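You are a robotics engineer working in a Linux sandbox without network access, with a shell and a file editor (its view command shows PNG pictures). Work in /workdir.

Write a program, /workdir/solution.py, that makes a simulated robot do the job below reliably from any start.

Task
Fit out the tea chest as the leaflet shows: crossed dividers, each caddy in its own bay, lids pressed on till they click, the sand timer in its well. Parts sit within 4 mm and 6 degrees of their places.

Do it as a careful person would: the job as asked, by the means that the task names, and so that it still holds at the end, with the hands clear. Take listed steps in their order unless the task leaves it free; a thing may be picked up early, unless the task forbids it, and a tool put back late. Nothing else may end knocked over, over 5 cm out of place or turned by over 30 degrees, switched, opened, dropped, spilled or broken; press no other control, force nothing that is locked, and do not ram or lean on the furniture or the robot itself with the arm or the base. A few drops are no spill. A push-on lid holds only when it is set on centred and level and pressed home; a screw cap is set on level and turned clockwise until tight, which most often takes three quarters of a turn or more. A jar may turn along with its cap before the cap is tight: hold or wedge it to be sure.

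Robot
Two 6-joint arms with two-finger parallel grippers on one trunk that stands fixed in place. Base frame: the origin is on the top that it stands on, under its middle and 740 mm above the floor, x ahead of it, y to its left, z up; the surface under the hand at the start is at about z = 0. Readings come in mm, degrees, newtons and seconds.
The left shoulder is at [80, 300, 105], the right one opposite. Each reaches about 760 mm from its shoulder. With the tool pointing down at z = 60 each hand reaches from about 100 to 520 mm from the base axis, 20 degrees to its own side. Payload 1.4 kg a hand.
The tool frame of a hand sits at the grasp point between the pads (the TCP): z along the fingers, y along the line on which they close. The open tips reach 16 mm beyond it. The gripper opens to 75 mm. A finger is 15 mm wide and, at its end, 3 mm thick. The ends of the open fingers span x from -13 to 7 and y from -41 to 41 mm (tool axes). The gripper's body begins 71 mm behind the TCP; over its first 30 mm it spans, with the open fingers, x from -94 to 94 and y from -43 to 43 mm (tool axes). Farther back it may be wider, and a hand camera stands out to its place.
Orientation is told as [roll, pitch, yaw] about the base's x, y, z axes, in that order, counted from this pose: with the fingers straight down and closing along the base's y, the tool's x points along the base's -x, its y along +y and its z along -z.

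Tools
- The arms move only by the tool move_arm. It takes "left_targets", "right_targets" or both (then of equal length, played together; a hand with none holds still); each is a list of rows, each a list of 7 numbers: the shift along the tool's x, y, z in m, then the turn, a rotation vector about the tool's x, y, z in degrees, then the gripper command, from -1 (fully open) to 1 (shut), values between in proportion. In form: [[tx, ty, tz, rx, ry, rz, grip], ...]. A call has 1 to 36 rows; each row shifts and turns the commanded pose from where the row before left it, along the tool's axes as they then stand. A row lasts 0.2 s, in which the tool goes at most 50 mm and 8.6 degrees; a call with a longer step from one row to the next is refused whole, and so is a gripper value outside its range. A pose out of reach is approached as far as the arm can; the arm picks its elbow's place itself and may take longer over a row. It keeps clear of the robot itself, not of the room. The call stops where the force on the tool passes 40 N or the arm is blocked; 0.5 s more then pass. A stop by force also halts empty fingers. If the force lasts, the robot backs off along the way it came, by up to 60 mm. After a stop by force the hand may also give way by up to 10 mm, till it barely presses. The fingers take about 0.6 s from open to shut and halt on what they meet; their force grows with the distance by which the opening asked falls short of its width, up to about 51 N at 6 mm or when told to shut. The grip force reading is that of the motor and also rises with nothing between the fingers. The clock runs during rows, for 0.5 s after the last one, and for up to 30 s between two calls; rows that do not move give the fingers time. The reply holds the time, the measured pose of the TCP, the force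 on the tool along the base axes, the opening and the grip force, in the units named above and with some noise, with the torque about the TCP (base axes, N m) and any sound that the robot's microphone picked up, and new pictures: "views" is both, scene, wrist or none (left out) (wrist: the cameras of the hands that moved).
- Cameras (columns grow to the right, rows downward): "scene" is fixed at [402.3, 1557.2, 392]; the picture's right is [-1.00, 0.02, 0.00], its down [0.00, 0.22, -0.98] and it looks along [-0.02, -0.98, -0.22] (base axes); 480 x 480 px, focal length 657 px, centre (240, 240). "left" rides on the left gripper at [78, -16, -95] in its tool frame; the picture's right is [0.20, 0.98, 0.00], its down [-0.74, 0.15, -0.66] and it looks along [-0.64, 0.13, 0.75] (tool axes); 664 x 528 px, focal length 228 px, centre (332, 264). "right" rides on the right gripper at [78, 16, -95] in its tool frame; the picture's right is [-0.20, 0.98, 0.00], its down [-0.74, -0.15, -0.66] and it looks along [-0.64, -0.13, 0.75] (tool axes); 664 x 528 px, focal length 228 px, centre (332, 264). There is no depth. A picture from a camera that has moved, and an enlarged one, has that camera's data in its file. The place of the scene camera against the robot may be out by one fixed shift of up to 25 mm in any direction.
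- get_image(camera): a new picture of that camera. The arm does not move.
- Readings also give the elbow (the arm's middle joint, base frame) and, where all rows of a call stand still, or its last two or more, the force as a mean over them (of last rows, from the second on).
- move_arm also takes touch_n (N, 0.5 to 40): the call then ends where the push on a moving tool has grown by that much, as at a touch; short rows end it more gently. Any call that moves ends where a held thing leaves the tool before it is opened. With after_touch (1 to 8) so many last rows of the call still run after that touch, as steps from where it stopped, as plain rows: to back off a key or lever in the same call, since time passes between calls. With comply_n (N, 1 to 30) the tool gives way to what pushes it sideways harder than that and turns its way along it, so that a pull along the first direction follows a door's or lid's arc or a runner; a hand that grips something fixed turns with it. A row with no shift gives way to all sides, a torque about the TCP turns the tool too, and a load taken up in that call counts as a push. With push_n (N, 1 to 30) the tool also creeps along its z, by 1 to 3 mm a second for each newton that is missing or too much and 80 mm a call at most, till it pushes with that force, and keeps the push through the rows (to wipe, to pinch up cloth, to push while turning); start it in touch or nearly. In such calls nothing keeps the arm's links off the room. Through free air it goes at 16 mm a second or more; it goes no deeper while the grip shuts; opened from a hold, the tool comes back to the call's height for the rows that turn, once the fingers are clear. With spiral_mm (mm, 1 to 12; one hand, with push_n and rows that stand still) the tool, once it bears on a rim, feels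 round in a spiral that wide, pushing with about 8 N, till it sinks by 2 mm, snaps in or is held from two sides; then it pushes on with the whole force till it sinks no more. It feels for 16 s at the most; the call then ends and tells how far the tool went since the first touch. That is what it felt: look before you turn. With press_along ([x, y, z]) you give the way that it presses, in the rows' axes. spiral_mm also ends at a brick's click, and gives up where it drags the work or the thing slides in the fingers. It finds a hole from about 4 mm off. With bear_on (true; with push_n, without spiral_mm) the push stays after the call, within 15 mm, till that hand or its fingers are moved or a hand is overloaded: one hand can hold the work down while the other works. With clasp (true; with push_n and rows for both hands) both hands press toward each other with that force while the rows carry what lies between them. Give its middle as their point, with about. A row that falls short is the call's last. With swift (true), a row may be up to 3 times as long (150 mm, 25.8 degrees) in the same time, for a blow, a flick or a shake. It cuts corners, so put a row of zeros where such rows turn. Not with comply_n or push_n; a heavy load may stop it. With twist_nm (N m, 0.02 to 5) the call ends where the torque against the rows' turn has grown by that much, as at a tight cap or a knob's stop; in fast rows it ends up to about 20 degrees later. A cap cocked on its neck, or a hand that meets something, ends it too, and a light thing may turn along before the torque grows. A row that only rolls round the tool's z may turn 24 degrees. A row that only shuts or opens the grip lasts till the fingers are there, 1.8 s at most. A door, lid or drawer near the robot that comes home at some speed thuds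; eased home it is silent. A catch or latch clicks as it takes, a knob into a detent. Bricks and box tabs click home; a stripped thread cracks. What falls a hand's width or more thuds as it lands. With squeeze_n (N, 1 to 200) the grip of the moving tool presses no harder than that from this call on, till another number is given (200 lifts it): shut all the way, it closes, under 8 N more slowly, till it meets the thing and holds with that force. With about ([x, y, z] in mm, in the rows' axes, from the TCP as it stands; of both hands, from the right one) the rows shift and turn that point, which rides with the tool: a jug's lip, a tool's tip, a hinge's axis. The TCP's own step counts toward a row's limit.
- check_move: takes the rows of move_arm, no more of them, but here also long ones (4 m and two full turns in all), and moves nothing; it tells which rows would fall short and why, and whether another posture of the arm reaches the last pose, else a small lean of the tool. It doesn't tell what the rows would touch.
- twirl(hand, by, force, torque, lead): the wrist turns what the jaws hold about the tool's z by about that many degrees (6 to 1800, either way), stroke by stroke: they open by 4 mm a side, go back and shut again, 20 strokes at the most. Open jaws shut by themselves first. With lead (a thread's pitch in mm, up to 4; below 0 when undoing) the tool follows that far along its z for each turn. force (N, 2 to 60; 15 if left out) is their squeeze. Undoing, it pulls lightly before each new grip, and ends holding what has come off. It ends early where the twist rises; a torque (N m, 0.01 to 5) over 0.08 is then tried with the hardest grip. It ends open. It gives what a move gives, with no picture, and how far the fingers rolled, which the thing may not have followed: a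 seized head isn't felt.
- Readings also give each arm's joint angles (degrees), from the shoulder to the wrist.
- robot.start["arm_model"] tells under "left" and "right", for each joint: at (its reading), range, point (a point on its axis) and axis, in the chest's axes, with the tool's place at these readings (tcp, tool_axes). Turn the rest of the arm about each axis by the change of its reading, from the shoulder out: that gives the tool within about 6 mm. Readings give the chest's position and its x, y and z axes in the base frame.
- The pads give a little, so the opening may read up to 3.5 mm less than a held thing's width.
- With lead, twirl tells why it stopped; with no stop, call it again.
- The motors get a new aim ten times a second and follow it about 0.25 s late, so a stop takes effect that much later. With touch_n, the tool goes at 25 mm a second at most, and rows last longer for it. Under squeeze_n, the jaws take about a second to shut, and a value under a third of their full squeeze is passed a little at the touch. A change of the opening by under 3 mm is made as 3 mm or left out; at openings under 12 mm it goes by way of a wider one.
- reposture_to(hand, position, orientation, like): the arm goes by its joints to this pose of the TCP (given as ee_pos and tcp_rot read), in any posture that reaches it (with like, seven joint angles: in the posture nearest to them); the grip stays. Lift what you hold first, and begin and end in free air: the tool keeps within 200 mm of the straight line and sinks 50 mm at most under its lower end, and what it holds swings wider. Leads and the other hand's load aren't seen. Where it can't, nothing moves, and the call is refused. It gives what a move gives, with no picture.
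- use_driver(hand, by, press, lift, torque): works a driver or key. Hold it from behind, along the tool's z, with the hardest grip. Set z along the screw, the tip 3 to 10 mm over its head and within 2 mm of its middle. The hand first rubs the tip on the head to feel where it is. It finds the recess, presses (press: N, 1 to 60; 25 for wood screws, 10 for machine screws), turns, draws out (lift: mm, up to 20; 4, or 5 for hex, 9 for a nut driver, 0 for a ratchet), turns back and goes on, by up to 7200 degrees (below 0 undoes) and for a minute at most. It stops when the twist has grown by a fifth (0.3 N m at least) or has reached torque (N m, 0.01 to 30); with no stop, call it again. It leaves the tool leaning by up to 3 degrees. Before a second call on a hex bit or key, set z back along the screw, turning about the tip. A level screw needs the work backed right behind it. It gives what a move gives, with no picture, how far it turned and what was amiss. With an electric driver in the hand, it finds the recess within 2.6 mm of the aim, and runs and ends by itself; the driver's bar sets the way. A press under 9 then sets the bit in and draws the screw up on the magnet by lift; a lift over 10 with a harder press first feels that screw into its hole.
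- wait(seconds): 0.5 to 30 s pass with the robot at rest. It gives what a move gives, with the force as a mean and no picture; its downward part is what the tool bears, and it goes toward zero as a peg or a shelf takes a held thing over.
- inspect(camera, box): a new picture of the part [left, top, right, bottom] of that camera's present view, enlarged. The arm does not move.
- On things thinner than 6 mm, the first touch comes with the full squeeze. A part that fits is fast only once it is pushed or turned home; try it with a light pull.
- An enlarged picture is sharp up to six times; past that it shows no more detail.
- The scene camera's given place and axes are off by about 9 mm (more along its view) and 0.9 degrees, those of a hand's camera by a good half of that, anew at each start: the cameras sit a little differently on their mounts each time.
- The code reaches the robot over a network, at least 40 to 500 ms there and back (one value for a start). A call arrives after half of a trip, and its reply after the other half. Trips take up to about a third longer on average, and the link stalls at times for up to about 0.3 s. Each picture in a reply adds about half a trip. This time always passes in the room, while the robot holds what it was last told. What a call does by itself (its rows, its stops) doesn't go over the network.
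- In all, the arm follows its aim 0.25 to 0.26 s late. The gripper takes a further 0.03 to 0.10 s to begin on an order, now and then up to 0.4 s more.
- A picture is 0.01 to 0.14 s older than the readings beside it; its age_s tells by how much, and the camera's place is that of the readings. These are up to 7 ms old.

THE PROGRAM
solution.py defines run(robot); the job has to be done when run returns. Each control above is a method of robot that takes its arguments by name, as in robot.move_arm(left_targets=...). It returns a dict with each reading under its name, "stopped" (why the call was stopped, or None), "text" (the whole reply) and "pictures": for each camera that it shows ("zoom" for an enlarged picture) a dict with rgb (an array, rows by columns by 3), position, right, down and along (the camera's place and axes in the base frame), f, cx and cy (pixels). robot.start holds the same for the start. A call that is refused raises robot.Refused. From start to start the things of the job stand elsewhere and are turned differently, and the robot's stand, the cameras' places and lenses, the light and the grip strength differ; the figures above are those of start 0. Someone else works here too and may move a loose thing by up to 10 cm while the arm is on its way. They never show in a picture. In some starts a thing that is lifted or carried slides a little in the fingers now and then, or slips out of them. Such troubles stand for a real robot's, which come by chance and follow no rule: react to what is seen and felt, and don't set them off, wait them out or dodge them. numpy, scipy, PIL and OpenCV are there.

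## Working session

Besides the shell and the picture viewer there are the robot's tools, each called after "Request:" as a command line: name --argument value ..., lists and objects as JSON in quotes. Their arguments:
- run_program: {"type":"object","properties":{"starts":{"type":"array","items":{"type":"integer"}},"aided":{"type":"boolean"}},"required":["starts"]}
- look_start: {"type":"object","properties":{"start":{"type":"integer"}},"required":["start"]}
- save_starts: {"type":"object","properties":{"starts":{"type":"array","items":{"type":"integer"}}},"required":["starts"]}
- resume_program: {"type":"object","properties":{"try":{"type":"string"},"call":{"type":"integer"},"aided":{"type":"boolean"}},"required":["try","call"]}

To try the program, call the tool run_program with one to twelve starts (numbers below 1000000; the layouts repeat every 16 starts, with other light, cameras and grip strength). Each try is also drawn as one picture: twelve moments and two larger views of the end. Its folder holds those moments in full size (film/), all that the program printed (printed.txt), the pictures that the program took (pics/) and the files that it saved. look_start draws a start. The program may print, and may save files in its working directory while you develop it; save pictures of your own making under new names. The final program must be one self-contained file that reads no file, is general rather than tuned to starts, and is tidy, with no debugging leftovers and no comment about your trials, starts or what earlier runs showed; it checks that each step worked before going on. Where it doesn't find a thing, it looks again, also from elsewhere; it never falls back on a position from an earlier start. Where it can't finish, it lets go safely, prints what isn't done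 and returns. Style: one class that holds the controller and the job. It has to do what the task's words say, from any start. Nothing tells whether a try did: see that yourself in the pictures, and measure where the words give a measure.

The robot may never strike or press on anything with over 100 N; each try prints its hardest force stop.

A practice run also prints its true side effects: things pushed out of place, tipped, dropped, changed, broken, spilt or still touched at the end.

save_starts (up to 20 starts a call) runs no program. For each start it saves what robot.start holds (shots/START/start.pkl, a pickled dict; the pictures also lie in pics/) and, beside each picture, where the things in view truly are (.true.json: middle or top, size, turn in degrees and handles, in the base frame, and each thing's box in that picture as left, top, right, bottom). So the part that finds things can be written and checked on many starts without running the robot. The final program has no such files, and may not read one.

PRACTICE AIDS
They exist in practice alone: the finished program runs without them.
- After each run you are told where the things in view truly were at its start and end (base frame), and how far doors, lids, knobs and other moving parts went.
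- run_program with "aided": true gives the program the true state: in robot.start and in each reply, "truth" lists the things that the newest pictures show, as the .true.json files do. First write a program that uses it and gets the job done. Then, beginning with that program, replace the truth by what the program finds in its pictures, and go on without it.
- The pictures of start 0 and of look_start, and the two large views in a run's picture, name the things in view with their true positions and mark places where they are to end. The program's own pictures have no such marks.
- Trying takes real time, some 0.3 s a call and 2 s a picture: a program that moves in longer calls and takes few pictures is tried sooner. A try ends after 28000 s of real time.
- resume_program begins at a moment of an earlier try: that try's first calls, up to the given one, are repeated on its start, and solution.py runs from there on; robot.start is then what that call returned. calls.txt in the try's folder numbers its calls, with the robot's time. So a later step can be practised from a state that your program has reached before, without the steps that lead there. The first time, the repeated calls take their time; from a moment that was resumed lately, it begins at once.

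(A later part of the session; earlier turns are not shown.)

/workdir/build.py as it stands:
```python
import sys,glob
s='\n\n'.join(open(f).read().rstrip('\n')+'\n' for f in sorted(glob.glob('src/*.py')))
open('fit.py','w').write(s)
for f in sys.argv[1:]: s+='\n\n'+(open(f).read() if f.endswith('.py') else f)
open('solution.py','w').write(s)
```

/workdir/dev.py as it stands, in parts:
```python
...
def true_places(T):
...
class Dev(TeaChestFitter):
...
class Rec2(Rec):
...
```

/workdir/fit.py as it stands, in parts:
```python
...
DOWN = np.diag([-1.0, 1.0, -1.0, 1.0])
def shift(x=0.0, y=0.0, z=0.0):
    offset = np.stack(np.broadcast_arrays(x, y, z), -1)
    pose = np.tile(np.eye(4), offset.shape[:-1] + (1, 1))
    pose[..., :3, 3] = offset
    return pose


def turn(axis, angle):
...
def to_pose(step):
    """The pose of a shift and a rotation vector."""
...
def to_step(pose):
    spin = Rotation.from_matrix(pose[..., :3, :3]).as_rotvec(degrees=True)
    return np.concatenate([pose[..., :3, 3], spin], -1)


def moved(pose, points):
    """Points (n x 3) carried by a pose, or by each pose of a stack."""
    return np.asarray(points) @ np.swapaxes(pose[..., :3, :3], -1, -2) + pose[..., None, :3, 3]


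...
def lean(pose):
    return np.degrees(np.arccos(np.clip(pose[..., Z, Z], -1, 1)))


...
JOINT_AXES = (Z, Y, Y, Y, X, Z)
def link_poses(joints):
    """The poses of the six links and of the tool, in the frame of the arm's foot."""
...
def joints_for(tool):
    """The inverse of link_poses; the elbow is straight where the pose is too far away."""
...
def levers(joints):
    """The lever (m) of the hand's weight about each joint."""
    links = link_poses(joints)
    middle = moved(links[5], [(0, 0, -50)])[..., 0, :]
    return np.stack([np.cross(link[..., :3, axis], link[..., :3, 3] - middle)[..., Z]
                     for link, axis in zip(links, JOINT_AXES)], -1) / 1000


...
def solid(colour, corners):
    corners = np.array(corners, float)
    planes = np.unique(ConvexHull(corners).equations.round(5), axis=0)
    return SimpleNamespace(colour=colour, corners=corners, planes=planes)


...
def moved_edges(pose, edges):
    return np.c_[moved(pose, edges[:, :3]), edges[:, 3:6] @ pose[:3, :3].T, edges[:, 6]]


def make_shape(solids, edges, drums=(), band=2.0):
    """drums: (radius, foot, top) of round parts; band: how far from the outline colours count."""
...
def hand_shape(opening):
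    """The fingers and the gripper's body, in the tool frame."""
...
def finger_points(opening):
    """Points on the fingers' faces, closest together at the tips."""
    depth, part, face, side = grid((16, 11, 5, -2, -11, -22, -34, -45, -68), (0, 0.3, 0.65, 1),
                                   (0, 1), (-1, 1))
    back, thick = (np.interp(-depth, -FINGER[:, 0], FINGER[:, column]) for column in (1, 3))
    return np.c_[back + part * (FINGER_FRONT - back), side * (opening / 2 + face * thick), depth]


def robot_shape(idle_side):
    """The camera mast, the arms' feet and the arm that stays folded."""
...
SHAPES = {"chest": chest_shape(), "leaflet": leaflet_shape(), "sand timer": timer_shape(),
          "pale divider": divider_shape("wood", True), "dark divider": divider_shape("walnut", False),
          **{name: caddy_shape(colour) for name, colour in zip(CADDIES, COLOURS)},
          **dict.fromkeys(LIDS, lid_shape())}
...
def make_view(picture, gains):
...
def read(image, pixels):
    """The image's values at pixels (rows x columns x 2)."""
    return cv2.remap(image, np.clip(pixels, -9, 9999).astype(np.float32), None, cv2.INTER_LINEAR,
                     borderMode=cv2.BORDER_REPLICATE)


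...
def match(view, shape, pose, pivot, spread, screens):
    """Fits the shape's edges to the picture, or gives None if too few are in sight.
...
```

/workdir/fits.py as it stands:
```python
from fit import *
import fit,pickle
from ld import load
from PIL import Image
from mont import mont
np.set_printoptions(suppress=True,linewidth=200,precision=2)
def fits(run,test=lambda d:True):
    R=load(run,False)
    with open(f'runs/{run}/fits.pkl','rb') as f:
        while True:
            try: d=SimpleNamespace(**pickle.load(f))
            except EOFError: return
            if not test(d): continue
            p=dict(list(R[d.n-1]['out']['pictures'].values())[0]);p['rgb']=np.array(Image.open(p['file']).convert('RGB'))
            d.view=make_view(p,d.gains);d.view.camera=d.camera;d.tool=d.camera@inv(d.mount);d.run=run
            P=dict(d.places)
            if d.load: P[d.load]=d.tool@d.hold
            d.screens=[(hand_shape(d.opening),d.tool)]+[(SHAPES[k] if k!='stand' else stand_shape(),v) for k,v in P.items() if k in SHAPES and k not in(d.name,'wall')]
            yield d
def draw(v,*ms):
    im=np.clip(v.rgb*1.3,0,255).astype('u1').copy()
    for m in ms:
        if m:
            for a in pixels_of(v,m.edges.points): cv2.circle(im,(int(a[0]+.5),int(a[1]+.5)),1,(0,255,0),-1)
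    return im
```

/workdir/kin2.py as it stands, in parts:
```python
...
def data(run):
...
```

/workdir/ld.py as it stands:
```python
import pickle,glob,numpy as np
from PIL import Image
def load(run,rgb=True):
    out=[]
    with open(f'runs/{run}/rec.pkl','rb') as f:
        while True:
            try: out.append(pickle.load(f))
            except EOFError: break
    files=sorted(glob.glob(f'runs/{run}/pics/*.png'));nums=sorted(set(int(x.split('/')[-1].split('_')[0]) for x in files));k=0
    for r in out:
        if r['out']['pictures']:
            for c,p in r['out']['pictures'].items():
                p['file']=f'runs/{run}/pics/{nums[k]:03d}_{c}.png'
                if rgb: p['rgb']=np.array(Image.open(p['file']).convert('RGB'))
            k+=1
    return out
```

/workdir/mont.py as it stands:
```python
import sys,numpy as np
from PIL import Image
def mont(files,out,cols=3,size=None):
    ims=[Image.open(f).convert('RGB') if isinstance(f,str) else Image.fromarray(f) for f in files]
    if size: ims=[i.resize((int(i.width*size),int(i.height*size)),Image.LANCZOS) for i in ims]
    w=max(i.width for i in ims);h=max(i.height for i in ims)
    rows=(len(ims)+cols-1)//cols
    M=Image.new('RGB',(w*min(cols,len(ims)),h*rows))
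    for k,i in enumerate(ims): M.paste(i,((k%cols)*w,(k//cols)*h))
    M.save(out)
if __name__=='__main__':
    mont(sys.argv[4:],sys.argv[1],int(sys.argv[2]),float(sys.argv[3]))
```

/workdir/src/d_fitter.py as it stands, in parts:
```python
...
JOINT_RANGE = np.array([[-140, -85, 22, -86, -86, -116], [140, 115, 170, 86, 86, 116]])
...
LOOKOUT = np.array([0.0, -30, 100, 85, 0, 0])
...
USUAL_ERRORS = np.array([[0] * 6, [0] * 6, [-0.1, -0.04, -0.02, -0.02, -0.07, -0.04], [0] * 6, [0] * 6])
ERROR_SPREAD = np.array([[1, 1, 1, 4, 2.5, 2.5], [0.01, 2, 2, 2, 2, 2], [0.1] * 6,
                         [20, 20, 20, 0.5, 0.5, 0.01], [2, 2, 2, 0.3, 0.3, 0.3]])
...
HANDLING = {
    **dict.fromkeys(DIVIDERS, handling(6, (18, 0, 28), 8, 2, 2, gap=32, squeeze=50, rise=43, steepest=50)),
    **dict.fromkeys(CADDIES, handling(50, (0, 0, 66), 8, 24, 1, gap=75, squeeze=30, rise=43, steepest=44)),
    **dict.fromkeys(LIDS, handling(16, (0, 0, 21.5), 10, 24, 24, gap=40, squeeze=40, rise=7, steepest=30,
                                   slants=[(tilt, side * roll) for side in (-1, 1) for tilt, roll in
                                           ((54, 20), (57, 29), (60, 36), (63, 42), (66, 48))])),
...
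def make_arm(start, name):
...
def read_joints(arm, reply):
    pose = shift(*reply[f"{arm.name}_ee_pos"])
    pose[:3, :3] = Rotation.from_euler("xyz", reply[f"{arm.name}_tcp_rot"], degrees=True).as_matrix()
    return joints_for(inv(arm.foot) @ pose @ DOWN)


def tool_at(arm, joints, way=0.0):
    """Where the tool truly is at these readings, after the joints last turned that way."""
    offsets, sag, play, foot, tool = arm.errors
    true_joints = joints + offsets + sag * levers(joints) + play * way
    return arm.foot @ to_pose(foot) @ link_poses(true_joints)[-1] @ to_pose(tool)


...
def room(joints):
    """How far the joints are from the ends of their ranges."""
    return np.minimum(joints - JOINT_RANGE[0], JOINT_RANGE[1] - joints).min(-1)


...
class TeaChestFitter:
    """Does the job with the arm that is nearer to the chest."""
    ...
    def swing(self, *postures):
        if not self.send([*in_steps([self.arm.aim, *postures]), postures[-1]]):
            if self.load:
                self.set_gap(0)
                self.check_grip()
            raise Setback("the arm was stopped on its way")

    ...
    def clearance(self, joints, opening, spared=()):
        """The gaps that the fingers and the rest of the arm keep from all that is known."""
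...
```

```bash
cd /workdir && cat > kin5.py <<'E'
from kin2 import *
run=sys.argv[1];R=load(run)
name,errors,mount,gains=pickle.load(open(f'runs/{run}/arm.pkl','rb'));arm=make_arm(R[0]['out'],name);arm.errors,arm.mount=errors,mount
T=[]
for r in R: T+=[t for t in r['out'].get('truth',[]) if t not in T]
tp=true_places(T);S=[];E=[]
for k,sh in (('chest','chest'),('caddy','red caddy'),('lid','lid 1'),('sand timer',)*2,('stand',)*2):
    for P in tp[k]:
        S+=[solid('glass',moved(P,p.corners)) for p in SHAPES[sh].solids];E.append(moved_edges(P,SHAPES[sh].edges))
W=make_shape(S,E);out=[]
for i,r in enumerate(R):
    if r['name']!='get_image' or r['args']['camera']!=name: continue
    q=read_joints(arm,R[i-1]['out']);v=make_view(r['out']['pictures'][name],gains);M=tool_at(arm,q);v.camera=M@mount
    f=match(v,W,np.eye(4),v.camera,(12,12,12,2,2,2),[(hand_shape(75),M)])
    Tt=inv(f.pose)@M;out.append((q,Tt,f.quality))
    if r['tag']: print(q.round(),f'{f.quality:.2f}',M[:3,3].round(),(Tt[:3,3]-M[:3,3]).round(1),to_step(turn(Z,-q[0])@Tt@inv(M)@turn(Z,q[0]))[3:].round(1))
pickle.dump(out,open('kin5.pkl','wb'));print(*errors)
E
python kin5.py 017_start12
```

```text
[-33. -22. 101.  82.  -7. -22.] 0.71 [ 221. -393.  210.] [-1.1  6.6 -1. ] [-0.5  0.2  0.1]
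[-33.  -9.  88.  61.  21. -84.] 0.68 [ 411. -388.  289.] [ 1.8  2.1 -4.2] [-0.4  0.6  0.1]
[-30. -18. 100.  53.  24.  70.] 0.76 [ 367. -429.  246.] [ 2.4  0.8 -1.8] [-0.5  0.8 -0.2]
[-29.  26.  64.  70.  13.  -0.] 0.65 [ 445. -454.  158.] [ 2.2  3.6 -5.4] [0.2 1.2 0.6]
[-27.  -2.  72.  83.  -2.  56.] 0.75 [ 313. -465.  274.] [ 0.7 -0.1 -1.9] [ 0.3  0.7 -0.1]
[-23. -21. 113.  38.  19. -69.] 0.68 [ 407. -340.  225.] [-0.4 -0.4 -5.1] [0.3 0.4 0. ]
[-21.   2.  97.  36.  24.  74.] 0.71 [ 488. -427.  192.] [ 0.8  1.6 -3.7] [-0.   1.  -0.2]
[-20.   6.  73.  49.  16.  83.] 0.68 [ 505. -448.  289.] [ 3.2  1.1 -4.2] [ 0.1  1.2 -0.2]
[-10.  -6.  97.  82.   2.  93.] 0.73 [ 317. -382.  181.] [ 2.1  2.7 -1.8] [0.2 0.4 0.2]
[ -9. -26. 118.  83.  24.   8.] 0.82 [ 196. -256.  161.] [ 0.5 -0.3 -3.2] [ 0.  -0.1  0.3]
[-6. 52. 17. 78.  0. 45.] 0.40 [ 591. -383.  177.] [-13.4  -9.2  -9.6] [0.5 3.7 0.2]
[ -2.  29.  34.  80. -11.  26.] 0.65 [ 501. -364.  276.] [-10.9  -4.3  -1.6] [ 0.1  1.9 -0.5]
[ -1.  12.  56.  82. -12. -80.] 0.74 [ 456. -298.  275.] [ 2.2 -1.2 -1.2] [0.8 0.7 0.2]
[  3.   8.  75.  50. -19. -99.] 0.77 [ 543. -290.  270.] [ 0.5 -0.9 -3.4] [0.9 0.6 0.3]
[ 11. -27.  89.  80.  14.  59.] 0.74 [ 277. -259.  285.] [ 0.6 -1.3  0.9] [-0.   0.  -0.2]
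[ 11.  -3. 106.  32. -21. -60.] 0.68 [ 477. -246.  169.] [-2.9  1.2 -0.4] [0.4 0.1 0.6]
[ 15.  13.  87.  77. -17.  58.] 0.71 [ 389. -308.  155.] [ 1.6  1.7 -1.6] [ 0.4 -0.1  0.4]
[ 16. -15. 115.  54. -21.  71.] 0.70 [ 361. -325.  169.] [ 0.9  2.2 -2. ] [0.3 0.3 0.2]
[ 18.  32.  53.  54. -18. -40.] 0.66 [ 577. -169.  191.] [-10.8  -2.   -0.1] [0.4 0.6 0.1]
[ 21. -10.  85.  77. -20. -98.] 0.72 [ 365. -213.  261.] [ 0.6 -0.9 -0.4] [0.5 0.1 0.3]
[ 35.   2.  66.  83. -22.   1.] 0.74 [ 349. -190.  285.] [-0.3 -0.3  0.7] [ 0.1 -0.3  0.3]
[ 38. -29. 110.  82. -22.  58.] 0.72 [ 255. -289.  216.] [-0.3  0.6 -2.6] [ 0.5 -0.2  0.3]
[ 39. -24.  99.  50.  13.  79.] 0.82 [ 331. -109.  292.] [ 0.8 -1.4  0.7] [ 0.2  0.2 -0.1]
[ 41. -11. 108.  66.  23. -72.] 0.79 [210. -58. 177.] [ 0.2 -1.8 -0.7] [-0.4  0.1  0.4]
[42. -6. 84. 55. 17. 77.] 0.83 [354. -46. 276.] [-0.1 -1.6  1.6] [0.1 0.1 0. ]
[ 45.  46.  30.  74.  18. -78.] 0.80 [383. 131. 191.] [-13.3  -6.2  -3.1] [-0.2  0.9 -0.3]
[ 48. -28. 123.  72.  22. -77.] 0.85 [ 123. -111.  157.] [-0.8 -2.3 -1.2] [ 0.2 -0.1  0.7]
[50. 16. 60. 68. 17. 94.] 0.80 [362.  42. 256.] [-0.3  1.9  0.3] [-0.5  0.6  0.5]
[ 53.   4.  95.  80.  15. -85.] 0.77 [184. -35. 162.] [ 1.2 -1.7 -0.7] [-0.3 -0.   0.4]
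[ 54.  12.  82.  46.  20. -50.] 0.80 [265.  96. 199.] [-0.5 -3.1 -0.7] [-0.5 -0.2  0.5]
[ 70.  -8.  97.  41. -11. -72.] 0.82 [211.  66. 234.] [-1. -2. -2.] [-0.3  0.4  0.4]
[ 73.  24.  63.  74. -18. -72.] 0.80 [220.  92. 167.] [ 1.4 -2.1  0.4] [-0.2  0.6  0.4]
[ 75. -28. 115.  33. -15. -63.] 0.81 [177.  12. 239.] [-2.  -2.5 -2.2] [-0.3  0.   0.4]
[ 74.  -4. 111.  26. -12.  96.] 0.80 [272.  70. 179.] [ 0.9 -0.9 -0.7] [0.3 1.1 0.4]
[ 77.  -8.  79.  66. -17. -87.] 0.82 [172.  33. 292.] [-0.2 -1.7 -0.8] [-0.3  0.6  0.3]
[ 80.  10.  78.  76. -17. -98.] 0.79 [159.  55. 187.] [ 0.5 -2.6 -0.9] [-0.6  0.6  0.4]
[ 81.   4.  77.  52. -22.  74.] 0.81 [253.  74. 291.] [-1.4  1.7 -0.5] [-0.3  0.8  0.3]
[ 81.  31.  45.  81.   4. -21.] 0.80 [126. 108. 197.] [ 1.8 -0.9  0.1] [-0.8  0.6  0.4]
[ 82.  -3. 101.  68. -21.  95.] 0.80 [232. -29. 184.] [-1.9 -1.4 -1.2] [-0.3  0.4  0.7]
[ 82. -24.  89.  75.   6.  63.] 0.79 [142. -80. 285.] [-2.3 -2.3 -0.6] [ 0.1 -0.   0.5]
[ 0.03  0.48 -1.26  7.16 -1.6  -2.01] [-0.   -0.63  2.13 -0.19  1.24  0.  ] [-0.1  -0.2  -0.05 -0.03 -0.06 -0.12] [25.99  2.16 -6.23 -0.54 -0.16  0.  ] [ 0.17  0.45 -1.13 -0.01 -0.13  0.02]
```

```bash
cd /workdir && cat > kin6.py <<'E'
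from kin2 import *
O=[o for o in pickle.load(open('kin5.pkl','rb')) if o[2]>0.6];q=np.array([o[0] for o in O]);Tt=np.array([o[1] for o in O])
D=[d for d in data('015_start12') if norm(d['cam'])<300];q2=np.array([d['q'] for d in D]);c=np.array([d['cam'] for d in D]);t=np.array([d['true'] for d in D]);foot=D[0]['foot']
def jac(q):
    L=link_poses(q);p=L[-1][:,:3,3]
    return np.stack([np.c_[np.cross(l[:,:3,a],p-l[:,:3,3]),l[:,:3,a]] for l,a in zip(L,JOINT_AXES)],-1)
def model(q,p,kind):
    E=USUAL_ERRORS+ERROR_SPREAD*p[:30].reshape(5,6);x=p[30:];qq=q+E[0]+E[1]*levers(q)
    if kind!='post':
        s=np.r_[E[3,:3],0,0,0];E[3,:3]=0;q1=qq
        for it in range(6 if 'T' in kind else 1):
            J=jac(q1 if 'T' in kind else q)
            if 'damp' in kind:
                J[:,3:]*=300*np.exp(x[1]);lam=50*np.exp(x[0]);dq=np.degrees((J.transpose(0,2,1)@inv(J@J.transpose(0,2,1)+lam**2*np.eye(6)))@s)
            else:
                dq=np.degrees(inv(J)@s);cap=7*np.exp(x[0])
                if 'clip' in kind: dq=np.clip(dq,-cap,cap)
                if 'max' in kind: dq*=np.minimum(1,cap/abs(dq).max(1))[:,None]
                if 'norm' in kind: dq*=np.minimum(1,cap/norm(dq,axis=1))[:,None]
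            q1=qq+dq if 'T' not in kind else 0.4*q1+0.6*(qq+dq)
        qq=q1
    return foot@to_pose(E[3])@link_poses(qq)[-1]@to_pose(E[4])
for kind in ('post','damp','clip','max','norm','dampT','maxT'):
    def f(p):
        M=model(q,p,kind);a=np.c_[M[:,:3,3]-Tt[:,:3,3],to_step(M@inv(Tt))[:,3:]/0.25]
        b=moved(model(q2,p,kind)@D[0]['mount'],c[:,None])[:,0]-t
        f.a,f.b=a,b
        return np.r_[a.ravel(),b.ravel(),p]
    r=least_squares(f,np.r_[np.zeros(18),1.2,np.zeros(13)],loss='soft_l1');f(r.x)
    print(kind,round(r.cost),f.a.std(0),f.b.std(0),np.exp(r.x[30:]),r.x[18:21]*20,r.x[:6]*ERROR_SPREAD[0],r.x[6:12]*2)
E
python kin6.py
```

```text
post 253 [3.35 1.66 0.9  1.2  1.25 0.91] [3.92 0.82 0.95] [1. 1.] [27.72  3.   -4.66] [ 0.26 -0.15  0.09  6.79 -1.76 -1.93] [ 0.    1.17  0.78  3.4   9.62 -0.  ]
damp 209 [2.23 1.51 1.07 0.86 1.27 0.96] [2.89 0.86 0.93] [0.44 4.3 ] [29.35  4.41 -3.43] [ 0.22  0.36  0.38  6.67 -1.95 -1.8 ] [-0.    0.82  0.81  4.11 11.16  0.  ]
clip 319 [2.1  1.94 5.98 3.22 3.47 0.97] [2.99 0.86 0.88] [1.81 1.  ] [28.24  3.85 -8.45] [ 0.22  0.99 -1.16  7.54 -1.94 -1.79] [-0.   -0.17  2.39 -0.48  4.83  0.  ]
max 166 [1.66 1.41 0.78 0.87 1.08 0.96] [1.07 0.81 0.99] [1.3 1. ] [29.17  4.62 -1.31] [ 0.23 -0.08  1.61  6.04 -1.99 -1.8 ] [-0.    1.86 -1.29  6.46 12.17 -0.  ]
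norm 172 [2.02 1.39 0.81 0.88 1.08 0.97] [0.97 0.79 0.96] [1.62 1.  ] [29.22  4.72 -1.54] [ 0.22 -0.07  1.65  6.02 -1.99 -1.79] [ 0.    1.81 -1.36  6.11 10.31  0.  ]
dampT 247 [2.19 1.83 1.52 1.24 1.24 0.92] [3.16 0.76 1.14] [0.77 7.4 ] [30.4   2.89 -6.13] [ 0.37 -0.53 -0.01  6.96 -1.86 -2.  ] [-0.    1.16  1.61  2.52  6.96  0.  ]
maxT 185 [1.78 1.68 1.09 1.19 1.14 0.92] [0.89 0.78 1.17] [1.32 1.  ] [29.36  3.06 -4.93] [ 0.36 -0.97  1.25  6.43 -1.91 -1.97] [-0.    2.59 -1.01  4.2   6.18  0.  ]
```

```bash
cd /workdir && grep -h "errors" runs/*/log.txt | cut -c1-200 | awk '!s[substr($0,18,9)]++' | head -20; cat > kin7.py <<'E'
exec(open('kin6.py').read().split('for kind in')[0])
for run in ('015_start8','015_start15'):
  D=[d for d in data(run) if norm(d['cam'])<300];q2=np.array([d['q'] for d in D]);c=np.array([d['cam'] for d in D]);t=np.array([d['true'] for d in D]);foot=D[0]['foot']
  ERROR_SPREAD[1,3:5]=8
  for kind in ('post','max'):
    def f(p):
        f.b=moved(model(q2,p,kind)@D[0]['mount'],c[:,None])[:,0]-t
        return np.r_[f.b.ravel(),p]
    r=least_squares(f,np.r_[np.zeros(18),.6,np.zeros(13)],loss='soft_l1');f(r.x)
    print(kind,round(r.cost),f.b.std(0),np.exp(r.x[30:31]),*(r.x[:30].reshape(5,6)*ERROR_SPREAD)[[0,1,3,4]])
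E
python kin7.py
```

```text
[39 17s] errors [-0.02  0.32 -0.46  1.14  0.42 -0.34] [ 0.    0.75  1.15  0.78  2.42 -0.  ] [-0.09 -0.05 -0.04 -0.06 -0.05 -0.01] [ 3.65 -1.1  -2.74  0.13 -0.84 -0.  ] [-0.48 -0.21 -1.34  0.12 -0.11  
[39 18s] errors [ 0.03 -0.04 -1.25  6.93 -1.75 -2.06] [ 0.    0.24  3.93 -1.12  1.    0.  ] [-0.1  -0.18 -0.02  0.12 -0.08 -0.06] [26.59  2.2  -4.41 -0.46 -0.06  0.  ] [-0.04  0.88 -0.31  0.02 -0.2   
[39 16s] errors [-0.03  0.03 -0.92 -3.78  0.98  0.27] [ 0.    0.69  1.9   0.46  0.54 -0.  ] [-0.06 -0.03  0.   -0.02 -0.07 -0.02] [-17.34  -1.93   2.2    0.21  -0.07  -0.  ] [-0.34 -0.24 -0.53  0.14 -
[39 16s] errors [-0.03 -0.07 -0.74 -3.82  0.97  0.32] [ 0.    1.03  1.55  0.78  0.33 -0.  ] [-0.06 -0.03  0.02 -0.01 -0.08 -0.04] [-17.24  -1.91   2.24   0.23  -0.11  -0.  ] [-0.46 -0.2  -0.67  0.12 -
[43 19s] errors [ 0.03  0.38 -1.27  7.01 -1.53 -1.83] [-0.   -0.67  2.89  0.34  2.66 -0.  ] [-0.09 -0.17 -0.03  0.06 -0.07 -0.13] [26.36  2.14 -5.05 -0.51 -0.1   0.  ] [ 0.46  0.45 -0.58  0.06 -0.22  
[39 16s] errors [-0.04  0.23 -1.26  3.78  0.94  0.27] [ 0.    1.38  1.75  1.46  0.49 -0.  ] [-0.08 -0.11 -0.02 -0.01 -0.15 -0.05] [11.88 -2.37 -5.43 -0.08 -0.64 -0.  ] [-0.29  0.22 -2.3   0.03 -0.06 -
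[58 23s] errors [-0.    0.16 -0.61 -3.7  -0.15 -1.13] [-0.    0.71  0.44 -0.36  0.94 -0.  ] [-0.04 -0.05 -0.   -0.05 -0.11 -0.08] [-17.01  -0.09   2.22   0.25  -0.23  -0.  ] [-0.13 -0.12  0.35  0.14 -
post 79 [0.81 1.02 0.76] [1.] [-0.04 -0.13  0.44  1.7  -0.15 -1.66] [-0.    0.67 -1.51  5.81  0.47 -0.  ] [ 7.4  -0.27 -5.56  0.09 -0.38 -0.  ] [-0.33 -0.11 -5.16 -0.08 -0.29  0.02]
max 76 [0.77 1.02 0.76] [1.12] [-0.04 -0.11  0.57  1.51 -0.12 -1.68] [-0.    0.61 -1.25  5.69  1.79 -0.  ] [ 7.54 -0.32 -4.14  0.1  -0.39 -0.  ] [-0.25 -0.14 -4.71 -0.07 -0.28  0.02]
post 102 [1.04 1.04 0.88] [1.] [-0.13  0.06  0.07  3.91  0.9   0.33] [ 0.    1.3  -2.11  4.03  7.44  0.  ] [13.63 -1.5  -9.04 -0.22 -0.69 -0.  ] [-0.35  0.32 -5.95 -0.02 -0.6  -0.01]
max 98 [0.84 1.08 0.91] [1.55] [-0.09  0.11  0.51  3.51  0.71  0.25] [ 0.    1.16 -2.37  9.78 20.88 -0.  ] [13.69 -0.97 -3.01 -0.31 -0.71 -0.  ] [-0.1   0.14 -1.84 -0.08 -0.48 -0.01]
```

```bash
cd /workdir && grep -E "REPLY|plan red|label" runs/015_start2/log.txt | cut -c1-220 | head -14; python - <<'E'
from fits import *
R=load('015_start2',False)
arm=make_arm(R[0]['out'],'left')
for r in R[-26:]:
    if r['name']=='move_arm': print(r['n'],read_joints(arm,r['out']).round(),r['out']['left_ee_pos'])
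E
cat > moves.py <<'E'
import sys,glob,numpy as np
from ld import load
for d in sorted(glob.glob('runs/'+sys.argv[1]+'*')):
    R=load(d.split('/')[1],False);seen=[];print('==',d)
    for r in R:
        o=r['out']
        if 'left_ee_pos' in o: H=[o['left_ee_pos'],o['right_ee_pos']]
        for t in o.get('truth',[]):
            c=np.array(t['centre'])
            if not any(n==t['name'] and np.linalg.norm(c-p)<6 for n,p in seen):
                seen.append((t['name'],c))
                if r['n']>42 and (t['foot_top_z'][0]<3 or t['tilt']>12): print(r['n']+1,t['name'],t['centre'],t['yaw'],t['tilt'])
E
python moves.py 01[25]
```

```text
[123 24s] label 0.00 174 [ 1.1  1.5 -0.8 -7. ]
[126 25s] label 11.90 83 [ 0.6  0.3  0.2 38.5]
[129 25s] label 11.90 83 [-0.3  1.   0.9 38.5]
[132 25s] label 11.90 83 [ 1.3  1.  -0.5 38.5]
[132 25s] plan red caddy False 2.27 5.27 0 0
[137 25s] REPLY None {'left hand out of reach, approached as far as the arm can': "row 1 (row 1: the arm would meet the robot's body; short by 4.0 mm and 0.0 degrees)"}
[139 25s] REPLY None {'left hand out of reach, approached as far as the arm can': "row 3 (row 3: the arm would meet the robot's body; short by 5.0 mm and 0.0 degrees)"}
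113 [-30.  23.  86.  69.  -5. -42.] [369.2, 139.8, 83.5]
114 [-30.  23.  88.  68.  -5. -41.] [369.1, 138.9, 77.0]
115 [-30.  23.  89.  66.  -5. -41.] [368.7, 139.8, 70.0]
116 [-30.  24.  93.  60.  -6. -41.] [369.1, 137.7, 41.5]
117 [-30.  24.  93.  61.  -5. -41.] [369.3, 137.8, 42.9]
118 [-29.  22.  88.  69.  -5. -41.] [366.4, 142.5, 79.6]
120 [-15. -37. 126.  86.   4.  30.] [142.8, 266.3, 136.5]
123 [-26. -32. 125.  86.   1. -17.] [147.2, 273.4, 135.7]
126 [-19. -35. 125.  85.   1.   4.] [144.2, 270.4, 137.9]
129 [-16. -37. 126.  85.   1.  17.] [141.2, 267.4, 135.5]
132 [-19. -26. 130.  82.   1.   3.] [145.3, 269.8, 108.6]
134 [-19. -27. 131.  80.   0.   2.] [146.0, 269.5, 104.0]
136 [-19. -27. 131.  80.   0.   2.] [146.0, 269.7, 103.7]
138 [-19. -27. 130.  80.   0.   2.] [147.5, 269.3, 105.2]
== runs/012_start0
== runs/015_start12
== runs/015_start15
188 tea caddy [438.0, -319.0, 37.0] 33.0 0
== runs/015_start2
== runs/015_start8
198 caddy lid [580.0, 221.0, 14.0] 50.0 0
```

```bash
cd /workdir && cat > x2.py <<'E'
def run(robot):
    d=Dev(Rec2(robot))
    for d.arm in d.arms[::-1]: d.swing(LOOKOUT)
    arm=d.arm;out=[];rng=d.random;cur=arm.foot@link_poses(arm.aim)[-1]
    while len(out)<700:
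        k=HANDLING[rng.choice(['red caddy','lid 1'])]
        if len(out)<450: P=arm.foot@turn(Z,rng.uniform(-100,30))@shift(rng.uniform(80,170),0,-105)
        elif len(out)<600: P=turn(Z,rng.uniform(-30,110))@shift(rng.uniform(80,170))
        else: P=shift(60,-300)@turn(Z,rng.uniform(0,90))@shift(rng.uniform(80,170))
        T=P@turn(Z,rng.uniform(0,15))@k.grasps[rng.integers(len(k.grasps))];q=joints_for(inv(arm.foot)@T)
        if room(q)<0: continue
        s=to_step(inv(cur)@T)/(1000,1000,1000,1,1,1)
        o=robot.check_move(left_targets=[[*s.tolist(),-1]])
        out.append((q,T,o['text']))
    pickle.dump(out,open('probe.pkl','wb'))
E
python build.py dev.py x2.py
```

```text
(no output)
```

Request:
run_program --starts '[2]' --aided true

```text
start 2: the program ran to its end; ended at 188 s after 702 calls; force stops 0; side effects: none; picture: runs/018_start2/film.png
truly, at the start (base frame, mm): tea chest middle [384.0, 153.0, 26.0], turned 18.0 degrees; pale divider middle [510.0, 378.0, 30.0], turned -70.0 degrees; dark divider middle [461.0, 361.0, 30.0], turned -70.0 degrees; tea caddy middle [146.0, 263.0, 37.0], turned 138.0 degrees; tea caddy middle [276.0, -57.0, 37.0], turned 78.0 degrees; tea caddy middle [214.0, 80.0, 37.0], turned 104.0 degrees; tea caddy middle [103.0, -118.0, 37.0], turned -171.0 degrees; sand timer middle [197.0, 196.0, 39.0], turned -73.0 degrees; caddy lid middle [783.0, 395.0, 14.0], turned 69.0 degrees; caddy lid middle [768.0, 506.0, 14.0], turned 175.0 degrees; caddy lid middle [568.0, 237.0, 14.0], turned -130.0 degrees; caddy lid middle [643.0, 538.0, 14.0], turned 165.0 degrees; divider stand middle [485.0, 370.0, 10.0], turned -160.0 degrees; leaflet middle [548.0, -22.0, 133.0], turned -140.0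 degrees
truly, at the end (base frame, mm): tea chest middle [384.0, 153.0, 26.0], turned 18.0 degrees; pale divider middle [510.0, 378.0, 30.0], turned -70.0 degrees; dark divider middle [461.0, 361.0, 30.0], turned -70.0 degrees; tea caddy middle [146.0, 263.0, 37.0], turned 138.0 degrees; tea caddy middle [276.0, -57.0, 37.0], turned 78.0 degrees; tea caddy middle [214.0, 80.0, 37.0], turned 104.0 degrees; tea caddy middle [103.0, -118.0, 37.0], turned -171.0 degrees; sand timer middle [197.0, 196.0, 39.0], turned -73.0 degrees; caddy lid middle [783.0, 395.0, 14.0], turned 69.0 degrees; caddy lid middle [768.0, 506.0, 14.0], turned 175.0 degrees; caddy lid middle [568.0, 237.0, 14.0], turned -130.0 degrees; caddy lid middle [643.0, 538.0, 14.0], turned 165.0 degrees; divider stand middle [485.0, 370.0, 10.0], turned -160.0 degrees
```

```bash
cd /workdir && cat > pr.py <<'E'
from fits import *
import re,collections
O=pickle.load(open('runs/018_start2/probe.pkl','rb'))
R=load('018_start2',False)
rb=SimpleNamespace(start=R[0]['out']);d=TeaChestFitter(rb);d.shapes['robot'],d.places['robot']=robot_shape(-1),np.eye(4)
why=[(re.findall(r'row 1: ([^;]*);',t) or ['ok'])[0] for _,_,t in O]
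q=np.array([o[0] for o in O]);f,b=d.clearance(q,75);bad=np.array([w!='ok' for w in why])
for sl in (slice(0,450),slice(450,600),slice(600,700)):
    print(collections.Counter(why[sl]))
    ok=(f[sl]>=-1)&(b[sl]>=4)
    print('model ok',ok.sum(),'of them bad',(ok&bad[sl]).sum(),'model bad but ok',(~ok&~bad[sl]).sum())
    for i in np.arange(700)[sl][ok&bad[sl]][:12]: print('  ',q[i].round(),O[i][1][:3,3].round(),round(f[i]),round(b[i]),re.findall(r'short by ([\d.]*)',O[i][2]),why[i][-14:])
E
python pr.py; python -c "
import pickle
O=pickle.load(open('/workdir/runs/018_start2/probe.pkl','rb'));print([o[2] for o in O if 'body' in o[2]][0]);print([o[2] for o in O if 'body' not in o[2]][0])"
```

```text
Counter({"the arm would meet the robot's body": 299, 'ok': 135, 'joint 4 at its end (1 is at the shoulder)': 16})
model ok 189 of them bad 70 model bad but ok 16
   [-58. -32. 143.  74. -44. -97.] [ 51. 158.  72.] 20 25 ['172.0']  the shoulder)
   [-67. -27. 137.  70.  -0.  68.] [ 75. 161.  74.] 34 40 ['5.0'] e robot's body
   [-24. -30. 148.  62.  -0. -86.] [195. 289.  32.] 11 14 ['4.0'] e robot's body
   [-64. -21. 133.  68.  -0.  -5.] [121. 182.  74.] 52 23 ['15.0'] e robot's body
   [ 17. -35. 149.  61.   7.  57.] [173. 316.  32.] 5 17 ['37.0'] e robot's body
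   [-24. -30. 148.  63.  30.  92.] [196. 289.  30.] 13 29 ['25.0'] e robot's body
   [-90. -22. 144.  58.  -0. -87.] [103. 141.  32.] 16 40 ['37.0'] e robot's body
   [-13. -30. 139.  80.  29. 107.] [182. 316.  73.] 17 24 ['12.0'] e robot's body
   [-91. -35. 149.  59.  13.  63.] [ 58. 173.  31.] 14 27 ['92.0'] e robot's body
   [ -87.  -24.  144.   65.  -14. -109.] [ 66. 153.  31.] 14 37 ['232.0']  the shoulder)
   [-64. -57. 153.  48.  28.  33.] [177. 186.  72.] 38 7 ['39.0'] e robot's body
   [-23. -28. 137.  71.  -0.  -6.] [158. 265.  74.] 26 23 ['37.0'] e robot's body
Counter({'ok': 84, "the arm would meet the robot's body": 50, 'joint 4 at its end (1 is at the shoulder)': 16})
model ok 104 of them bad 29 model bad but ok 9
   [-89.   3. 112.  66.  -8. -99.] [87. 18. 74.] 27 39 ['289.0']  the shoulder)
   [-112.  -29.  147.   51.  -10.  -40.] [  3. 161.  31.] 14 9 ['160.0'] e robot's body
   [-64. -19. 148.  27. -38. -54.] [96. 60. 29.] 13 27 ['182.0'] e robot's body
   [-90. -22. 133.  61.  -2. -11.] [ 65. 137.  74.] 46 10 ['31.0'] e robot's body
   [-70. -25. 153.  16. -28. -33.] [89. 51. 29.] 13 27 ['190.0'] e robot's body
   [-78. -31. 147.  23. -17. -19.] [79. 42. 72.] 15 40 ['112.0'] e robot's body
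   [-112.  -30.  138.   72.   -0. -103.] [ 45. 146.  74.] 16 20 ['222.0']  the shoulder)
   [ -93.    4.  112.   64.   -0. -104.] [85.  1. 74.] 10 21 ['289.0']  the shoulder)
   [-122.  -51.  167.   27.   42.   62.] [ 35. 105.  27.] 2 8 ['102.0'] e robot's body
   [-83. -42. 148.  37.  -2.  -3.] [80. 96. 72.] 50 6 ['92.0'] e robot's body
   [-121.  -25.  135.   66.  -14.  -72.] [-26. 160.  74.] 36 38 ['283.0']  the shoulder)
   [-128.  -27.  136.   70.   -0.  -69.] [  9. 166.  74.] 22 24 ['242.0']  the shoulder)
Counter({'ok': 38, "the arm would meet the robot's body": 37, 'the arm would meet the other arm': 24, 'joint 4 at its end (1 is at the shoulder)': 1})
model ok 17 of them bad 3 model bad but ok 24
   [-94.  25.  92.  29.  31.  38.] [  90. -177.   72.] 15 33 ['159.0'] e robot's body
   [-87.  25. 109.  -4.   0.   0.] [  89. -203.   28.] 13 12 ['60.0'] e robot's body
   [-79.  29.  89.  20. -13. -14.] [ 135. -215.   72.] 17 10 ['13.0'] e robot's body
left hand would fall short: row 1 (row 1: the arm would meet the robot's body; short by 61.0 mm and 24.0 degrees; no clear posture reaches the last pose from here)
left hand would fall short: row 1 (row 1: joint 4 at its end (1 is at the shoulder); short by 172.0 mm and 97.0 degrees; another posture of the arm reaches the last pose)
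```

```bash
cd /workdir && cat >> pr.py <<'E'
print('----')
bad=np.array(['no clear' in o[2] or 'lean' in o[2] for o in O]);T=np.array([o[1] for o in O]);foot=d.arm.foot
r=norm(T[:,:2,3]-foot[:2,3],axis=1)
for i in np.flatnonzero((r<112)&~bad): print(q[i].round(),round(r[i]),round(T[i,2,3]),round(180-lean(T[i])))
print(((r<112)&bad).sum())
balls=np.array([(x, y, -85, 28) for x in (-72, -44, -16) for y in (-25, 25)]+ [(-44, 0, -130, 34), (-44, 0, -166, 36), (20, 0, -115, 14), (52, 0, -115, 18),(87, -18, -108, 19)]+[(*p,0) for p in finger_points(75)],float)
P=moved(T,balls[:,:3]);L=[foot@l for l in link_poses(q)]
def seg(P,a,b):
    u=b-a;t=np.clip(((P-a)*u).sum(-1,keepdims=True)/(u*u).sum(-1,keepdims=True),0,1);return norm(P-a-t*u,axis=-1)
def cap(L,a,b): return seg(P,moved(L,[a]),moved(L,[b]))-balls[:,3]
F={}
for n,g in dict(foot=cap(foot,(0,0,-105),(0,0,-50)),sh=cap(L[1],(0,-25,0),(0,25,0)),up=cap(L[1],(0,0,40),(0,0,264)),mast=cap(np.eye(4),(-5,0,30),(-320,0,700)),mfoot=cap(np.eye(4),(0,0,0),(0,0,30))).items():
    F[n+' body']=g[:,:8].min(1);F[n+' cam']=g[:,8:11].min(1);F[n+' fing']=g[:,11:].min(1)
use=np.arange(700)<600
th={k:np.sort(v[~bad&use])[:3] for k,v in F.items()};cov=np.zeros(700,bool)
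for k in F: c=F[k]<th[k][0];cov|=c;print(k,th[k].round(),(c&use).sum())
print('bad',(bad&use).sum(),'uncovered',(bad&use&~cov).sum())
for i in np.flatnonzero(bad&use&~cov): print(q[i].round(),T[i,:3,3].round(),min((round(F[k][i]-th[k][0]),k) for k in F),re.findall(r'short by ([\d.]*)',O[i][2]))
E
python pr.py | sed -n '/----/,$p' | head -75
```

```text
----
[-14. -32. 139.  73.  -0.  29.] 97 74 0
[  25.   20.  135.   85.  -36. -113.] 101 26 66
[ 20. -30. 138.  72.  -0.  24.] 100 74 0
[ 27. -39. 141.  71.   3.  22.] 96 74 8
[-53.  19. 137.  85.  35. 114.] 91 26 66
137
foot body [69. 78. 84.] 54
foot cam [66. 67. 69.] 112
foot fing [56. 66. 66.] 58
sh body [29. 37. 38.] 74
sh cam [27. 30. 31.] 95
sh fing [31. 33. 37.] 119
up body [65. 68. 69.] 155
up cam [39. 39. 40.] 94
up fing [63. 63. 65.] 126
mast body [52. 58. 60.] 16
mast cam [26. 29. 36.] 7
mast fing [41. 49. 55.] 14
mfoot body [79. 80. 83.] 16
mfoot cam [51. 66. 67.] 8
mfoot fing [51. 57. 58.] 11
bad 351 uncovered 55
[-67. -27. 137.  70.  -0.  68.] [ 75. 161.  74.] (15, 'up fing') ['5.0']
[-96.  15. 132.  83.  40. 116.] [124. 182.  27.] (27, 'up fing') ['16.0']
[  -6.  -32.  149.   68.  -29. -102.] [165. 245.  30.] (1, 'sh fing') ['59.0']
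[-24. -30. 148.  62.  -0. -86.] [195. 289.  32.] (16, 'up body') ['4.0']
[ 17. -35. 149.  61.   7.  57.] [173. 316.  32.] (3, 'sh fing') ['37.0']
[  27.   -1.  144.   76.  -45. -110.] [173. 259.  27.] (7, 'up body') ['30.0']
[-90. -22. 144.  58.  -0. -87.] [103. 141.  32.] (39, 'mfoot body') ['37.0']
[-13. -30. 139.  80.  29. 107.] [182. 316.  73.] (0, 'up fing') ['12.0']
[-91. -35. 149.  59.  13.  63.] [ 58. 173.  31.] (12, 'sh fing') ['92.0']
[-31.  -5. 145.  65. -53. -92.] [100. 153.  27.] (16, 'foot cam') ['136.0']
[ -87.  -24.  144.   65.  -14. -109.] [ 66. 153.  31.] (18, 'up fing') ['232.0']
[-55. -26. 148.  55. -37. -85.] [ 94. 137.  30.] (37, 'up body') ['22.0']
[-35. -40. 151.  62. -21. -70.] [143. 217.  31.] (1, 'foot fing') ['57.0']
[-45. -30. 157.  54.  54.  72.] [209. 306.  27.] (2, 'foot cam') ['83.0']
[-99. -34. 139.  77. -15. -97.] [ 41. 178.  74.] (2, 'up fing') ['224.0']
[ -76.  -25.  145.   62.   -8. -100.] [117. 158.  32.] (26, 'up body') ['37.0']
[ 26. -28. 147.  61.  -0.  63.] [184. 317.  32.] (11, 'sh fing') ['31.0']
[ -87.  -19.  140.   64.  -14. -112.] [ 69. 132.  31.] (32, 'up fing') ['241.0']
[  21.    4.  144.   78.  -44. -110.] [156. 244.  27.] (3, 'up body') ['37.0']
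[-71. -28. 139.  80.  35. 110.] [156. 213.  72.] (3, 'up fing') ['19.0']
[-85. -33. 139.  67.   4.  30.] [ 61. 180.  74.] (22, 'up body') ['6.0']
[ 35. -32. 148.  66.   8. 102.] [179. 358.  32.] (8, 'up body') ['28.0']
[-37. -34. 139.  74.  22.  87.] [173. 242.  74.] (4, 'up fing') ['14.0']
[-25. -39. 154.  61. -37. -82.] [135. 193.  30.] (5, 'foot fing') ['53.0']
[-13. -29. 148.  62.  -0.  60.] [161. 238.  32.] (6, 'sh fing') ['46.0']
[-96. -34. 139.  76. -15. -93.] [ 46. 176.  74.] (5, 'up fing') ['222.0']
[-100.  -44.  143.   67.    5.   19.] [ 41. 195.  74.] (2, 'up cam') ['6.0']
[  46.  -25.  141.   82.  -41. -115.] [191. 321.  72.] (2, 'up fing') ['14.0']
[-31. -35. 149.  66.  22.  92.] [170. 259.  31.] (3, 'foot fing') ['55.0']
[ -44.  -27.  137.   82.  -27. -116.] [115. 189.  73.] (1, 'up fing') ['3.0']
[-70. -26. 146.  60.  -0.  62.] [ 67. 169.  32.] (17, 'up fing') ['97.0']
[-50. -37. 150.  63. -15. -75.] [134. 211.  31.] (1, 'foot fing') ['73.0']
[-127.    7.  144.   75.   49.  102.] [ 92. 181.  26.] (10, 'up body') ['128.0']
[-82. -35. 144.  75.  44.  97.] [158. 206.  72.] (1, 'up fing') ['17.0']
[-97. -41. 153.  53.  27.  60.] [ 84. 161.  30.] (18, 'sh fing') ['52.0']
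[-105.  -47.  145.   68.   26.   60.] [ 69. 177.  73.] (0, 'up fing') ['12.0']
[-91. -22. 153.  55.  54.  78.] [168. 186.  27.] (22, 'foot body') ['45.0']
[-45. -32. 148.  67.  22.  99.] [160. 230.  31.] (6, 'up body') ['61.0']
[-103.  -27.  146.   62.   22.   90.] [ 48. 156.  31.] (25, 'up body') ['114.0']
[ -61.  -18.  144.   65.  -36. -108.] [ 73. 144.  30.] (30, 'up body') ['71.0']
[-77. -24. 135.  69.  -0.  34.] [ 66. 171.  74.] (24, 'up fing') ['5.0']
[-31. -32. 148.  62. -15. -79.] [171. 232.  31.] (15, 'up body') ['44.0']
[ 51.  16. 136.  74. -54. -94.] [217. 319.  26.] (18, 'foot cam') ['93.0']
[-89.   3. 112.  66.  -8. -99.] [87. 18. 74.] (6, 'mast body') ['289.0']
[-122.  -51.  167.   27.   42.   62.] [ 35. 105.  27.] (18, 'mfoot fing') ['102.0']
[-83. -42. 148.  37.  -2.  -3.] [80. 96. 72.] (3, 'foot cam') ['92.0']
[-128.  -27.  136.   70.   -0.  -69.] [  9. 166.  74.] (18, 'up fing') ['242.0']
[-82.   8. 117.  57.  22.  96.] [119.  20.  31.] (1, 'mast cam') ['52.0']
[-83.  16.  97.  58.  12.  50.] [102. -53.  74.] (11, 'mast cam') ['40.0']
[-85.  -1. 116.  70.  14. 112.] [82. 44. 74.] (8, 'mast cam') ['45.0']
[-54. -28. 170.  -6. -51.   4.] [66. 72. 26.] (5, 'foot cam') ['168.0']
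[ -87.  -26.  135.   75.  -22. -101.] [ 46. 152.  73.] (23, 'up fing') ['239.0']
```

```bash
cd /workdir && cat > x2.py <<'E'
def run(robot):
    d=Dev(Rec2(robot))
    for d.arm in d.arms[::-1]: d.swing(LOOKOUT)
    arm=d.arm;out=[];rng=d.random
    d.shapes['robot'],d.places['robot']=robot_shape(-1),np.eye(4)
    while len(out)<1200:
        z=rng.choice([30,72]);n=len(out)
        if n<900: P=arm.foot@turn(Z,rng.uniform(-110,30))@shift(rng.uniform(75,150),0,z-105)
        else: P=turn(Z,rng.uniform(-60,110))@shift(rng.uniform(80,170),0,z)
        T=P@turn(Z,rng.uniform(0,360))@turn(Y,-rng.uniform(-45,65))@DOWN;q=joints_for(inv(arm.foot)@T)
        if room(q)<0: continue
        f,b=d.clearance(q,75)
        if f<0 or b<0: continue
        top=joints_for(inv(arm.foot)@shift(z=50)@turn(Z,q[0])@shift(70)@turn(Z,-q[0])@T) if n<900 else joints_for(inv(arm.foot)@shift(50,0,70)@T)
        top=np.clip(top,*JOINT_RANGE)
        path=np.vstack([np.linspace(arm.aim,top,12),np.linspace(top,q,6)[1:]]);L=link_poses(path)[-1]
        s=to_step(inv(L[:-1])@L[1:])/(1000,1000,1000,1,1,1)
        o=robot.check_move(left_targets=[[*r,-1] for r in s.tolist()])
        out.append((q,T,o['text'],path))
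    pickle.dump(out,open('probe.pkl','wb'))
E
python build.py dev.py x2.py
```

```text
(no output)
```

Request:
run_program --starts '[2]' --aided true

```text
start 2: the program ran to its end; ended at 321 s after 1202 calls; force stops 0; side effects: none; picture: runs/019_start2/film.png
truly, at the start (base frame, mm): tea chest middle [384.0, 153.0, 26.0], turned 18.0 degrees; pale divider middle [510.0, 378.0, 30.0], turned -70.0 degrees; dark divider middle [461.0, 361.0, 30.0], turned -70.0 degrees; tea caddy middle [146.0, 263.0, 37.0], turned 138.0 degrees; tea caddy middle [276.0, -57.0, 37.0], turned 78.0 degrees; tea caddy middle [214.0, 80.0, 37.0], turned 104.0 degrees; tea caddy middle [103.0, -118.0, 37.0], turned -171.0 degrees; sand timer middle [197.0, 196.0, 39.0], turned -73.0 degrees; caddy lid middle [783.0, 395.0, 14.0], turned 69.0 degrees; caddy lid middle [768.0, 506.0, 14.0], turned 175.0 degrees; caddy lid middle [568.0, 237.0, 14.0], turned -130.0 degrees; caddy lid middle [643.0, 538.0, 14.0], turned 165.0 degrees; divider stand middle [485.0, 370.0, 10.0], turned -160.0 degrees; leaflet middle [548.0, -22.0, 133.0], turned -140.0 degrees
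truly, at the end (base frame, mm): tea chest middle [384.0, 153.0, 26.0], turned 18.0 degrees; pale divider middle [510.0, 378.0, 30.0], turned -70.0 degrees; dark divider middle [461.0, 361.0, 30.0], turned -70.0 degrees; tea caddy middle [146.0, 263.0, 37.0], turned 138.0 degrees; tea caddy middle [276.0, -57.0, 37.0], turned 78.0 degrees; tea caddy middle [214.0, 80.0, 37.0], turned 104.0 degrees; tea caddy middle [103.0, -118.0, 37.0], turned -171.0 degrees; sand timer middle [197.0, 196.0, 39.0], turned -73.0 degrees; caddy lid middle [783.0, 395.0, 14.0], turned 69.0 degrees; caddy lid middle [768.0, 506.0, 14.0], turned 175.0 degrees; caddy lid middle [568.0, 237.0, 14.0], turned -130.0 degrees; caddy lid middle [643.0, 538.0, 14.0], turned 165.0 degrees; divider stand middle [485.0, 370.0, 10.0], turned -160.0 degrees
```

```bash
cd /workdir && python -c "
import pickle,re,collections
O=pickle.load(open('/workdir/runs/019_start2/probe.pkl','rb'))
for t in [o[2] for o in O if 'short' in o[2]][:5]: print(t)
print(collections.Counter(re.sub(r'[\d.,]+ ?','',o[2]) for o in O).most_common(8))"
```

```text
left hand would fall short: row 10, 11, 12, 13, 14, 15, 16 (row 10: the arm would meet the robot's body; short by 21.0 mm and 11.0 degrees; no clear posture reaches the last pose from here; it does with the tool turned by [13.0, 4.0, 5.0] degrees about the base axes)
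left hand would fall short: row 13, 14, 15, 16 (row 13: the arm would meet the robot's body; short by 16.0 mm and 0.0 degrees; no clear posture reaches the last pose from here)
left hand would fall short: row 16 (row 16: the arm would meet the robot's body; short by 18.0 mm and 0.0 degrees; no clear posture reaches the last pose from here; it does with the tool turned by [-14.0, 25.0, -9.0] degrees about the base axes)
left hand would fall short: row 16 (row 16: the arm would meet the robot's body; short by 4.0 mm and 0.0 degrees; another posture of the arm reaches the last pose)
left hand would fall short: row 16 (row 16: the arm would meet the robot's body; short by 12.0 mm and 0.0 degrees; no clear posture reaches the last pose from here; it does with the tool turned by [-11.0, 10.0, -4.0] degrees about the base axes)
[('every row is in reach', 723), ("left hand would fall short: row (row : the arm would meet the robot's body; short by mm and degrees; no clear posture reaches the last pose from here; it does with the tool turned by [-] degrees about the base axes)", 145), ("left hand would fall short: row (row : the arm would meet the robot's body; short by mm and degrees; no clear posture reaches the last pose from here)", 135), ("left hand would fall short: row (row : the arm would meet the robot's body; short by mm and degrees; no clear posture reaches the last pose from here; it does with the tool turned by [] degrees about the base axes)", 91), ("left hand would fall short: row (row : the arm would meet the robot's body; short by mm and degrees; no clear posture reaches the last pose from here; it does with the tool turned by [--] degrees about the base axes)", 74), ("left hand would fall short: row (row : the arm would meet the robot's body; short by mm and degrees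; another posture of the arm reaches the last pose)", 27), ("left hand would fall short: row (row : the arm would meet the robot's body; short by mm and degrees; no clear posture reaches the last pose from here; it does with the tool turned by [---] degrees about the base axes)", 5)]
```

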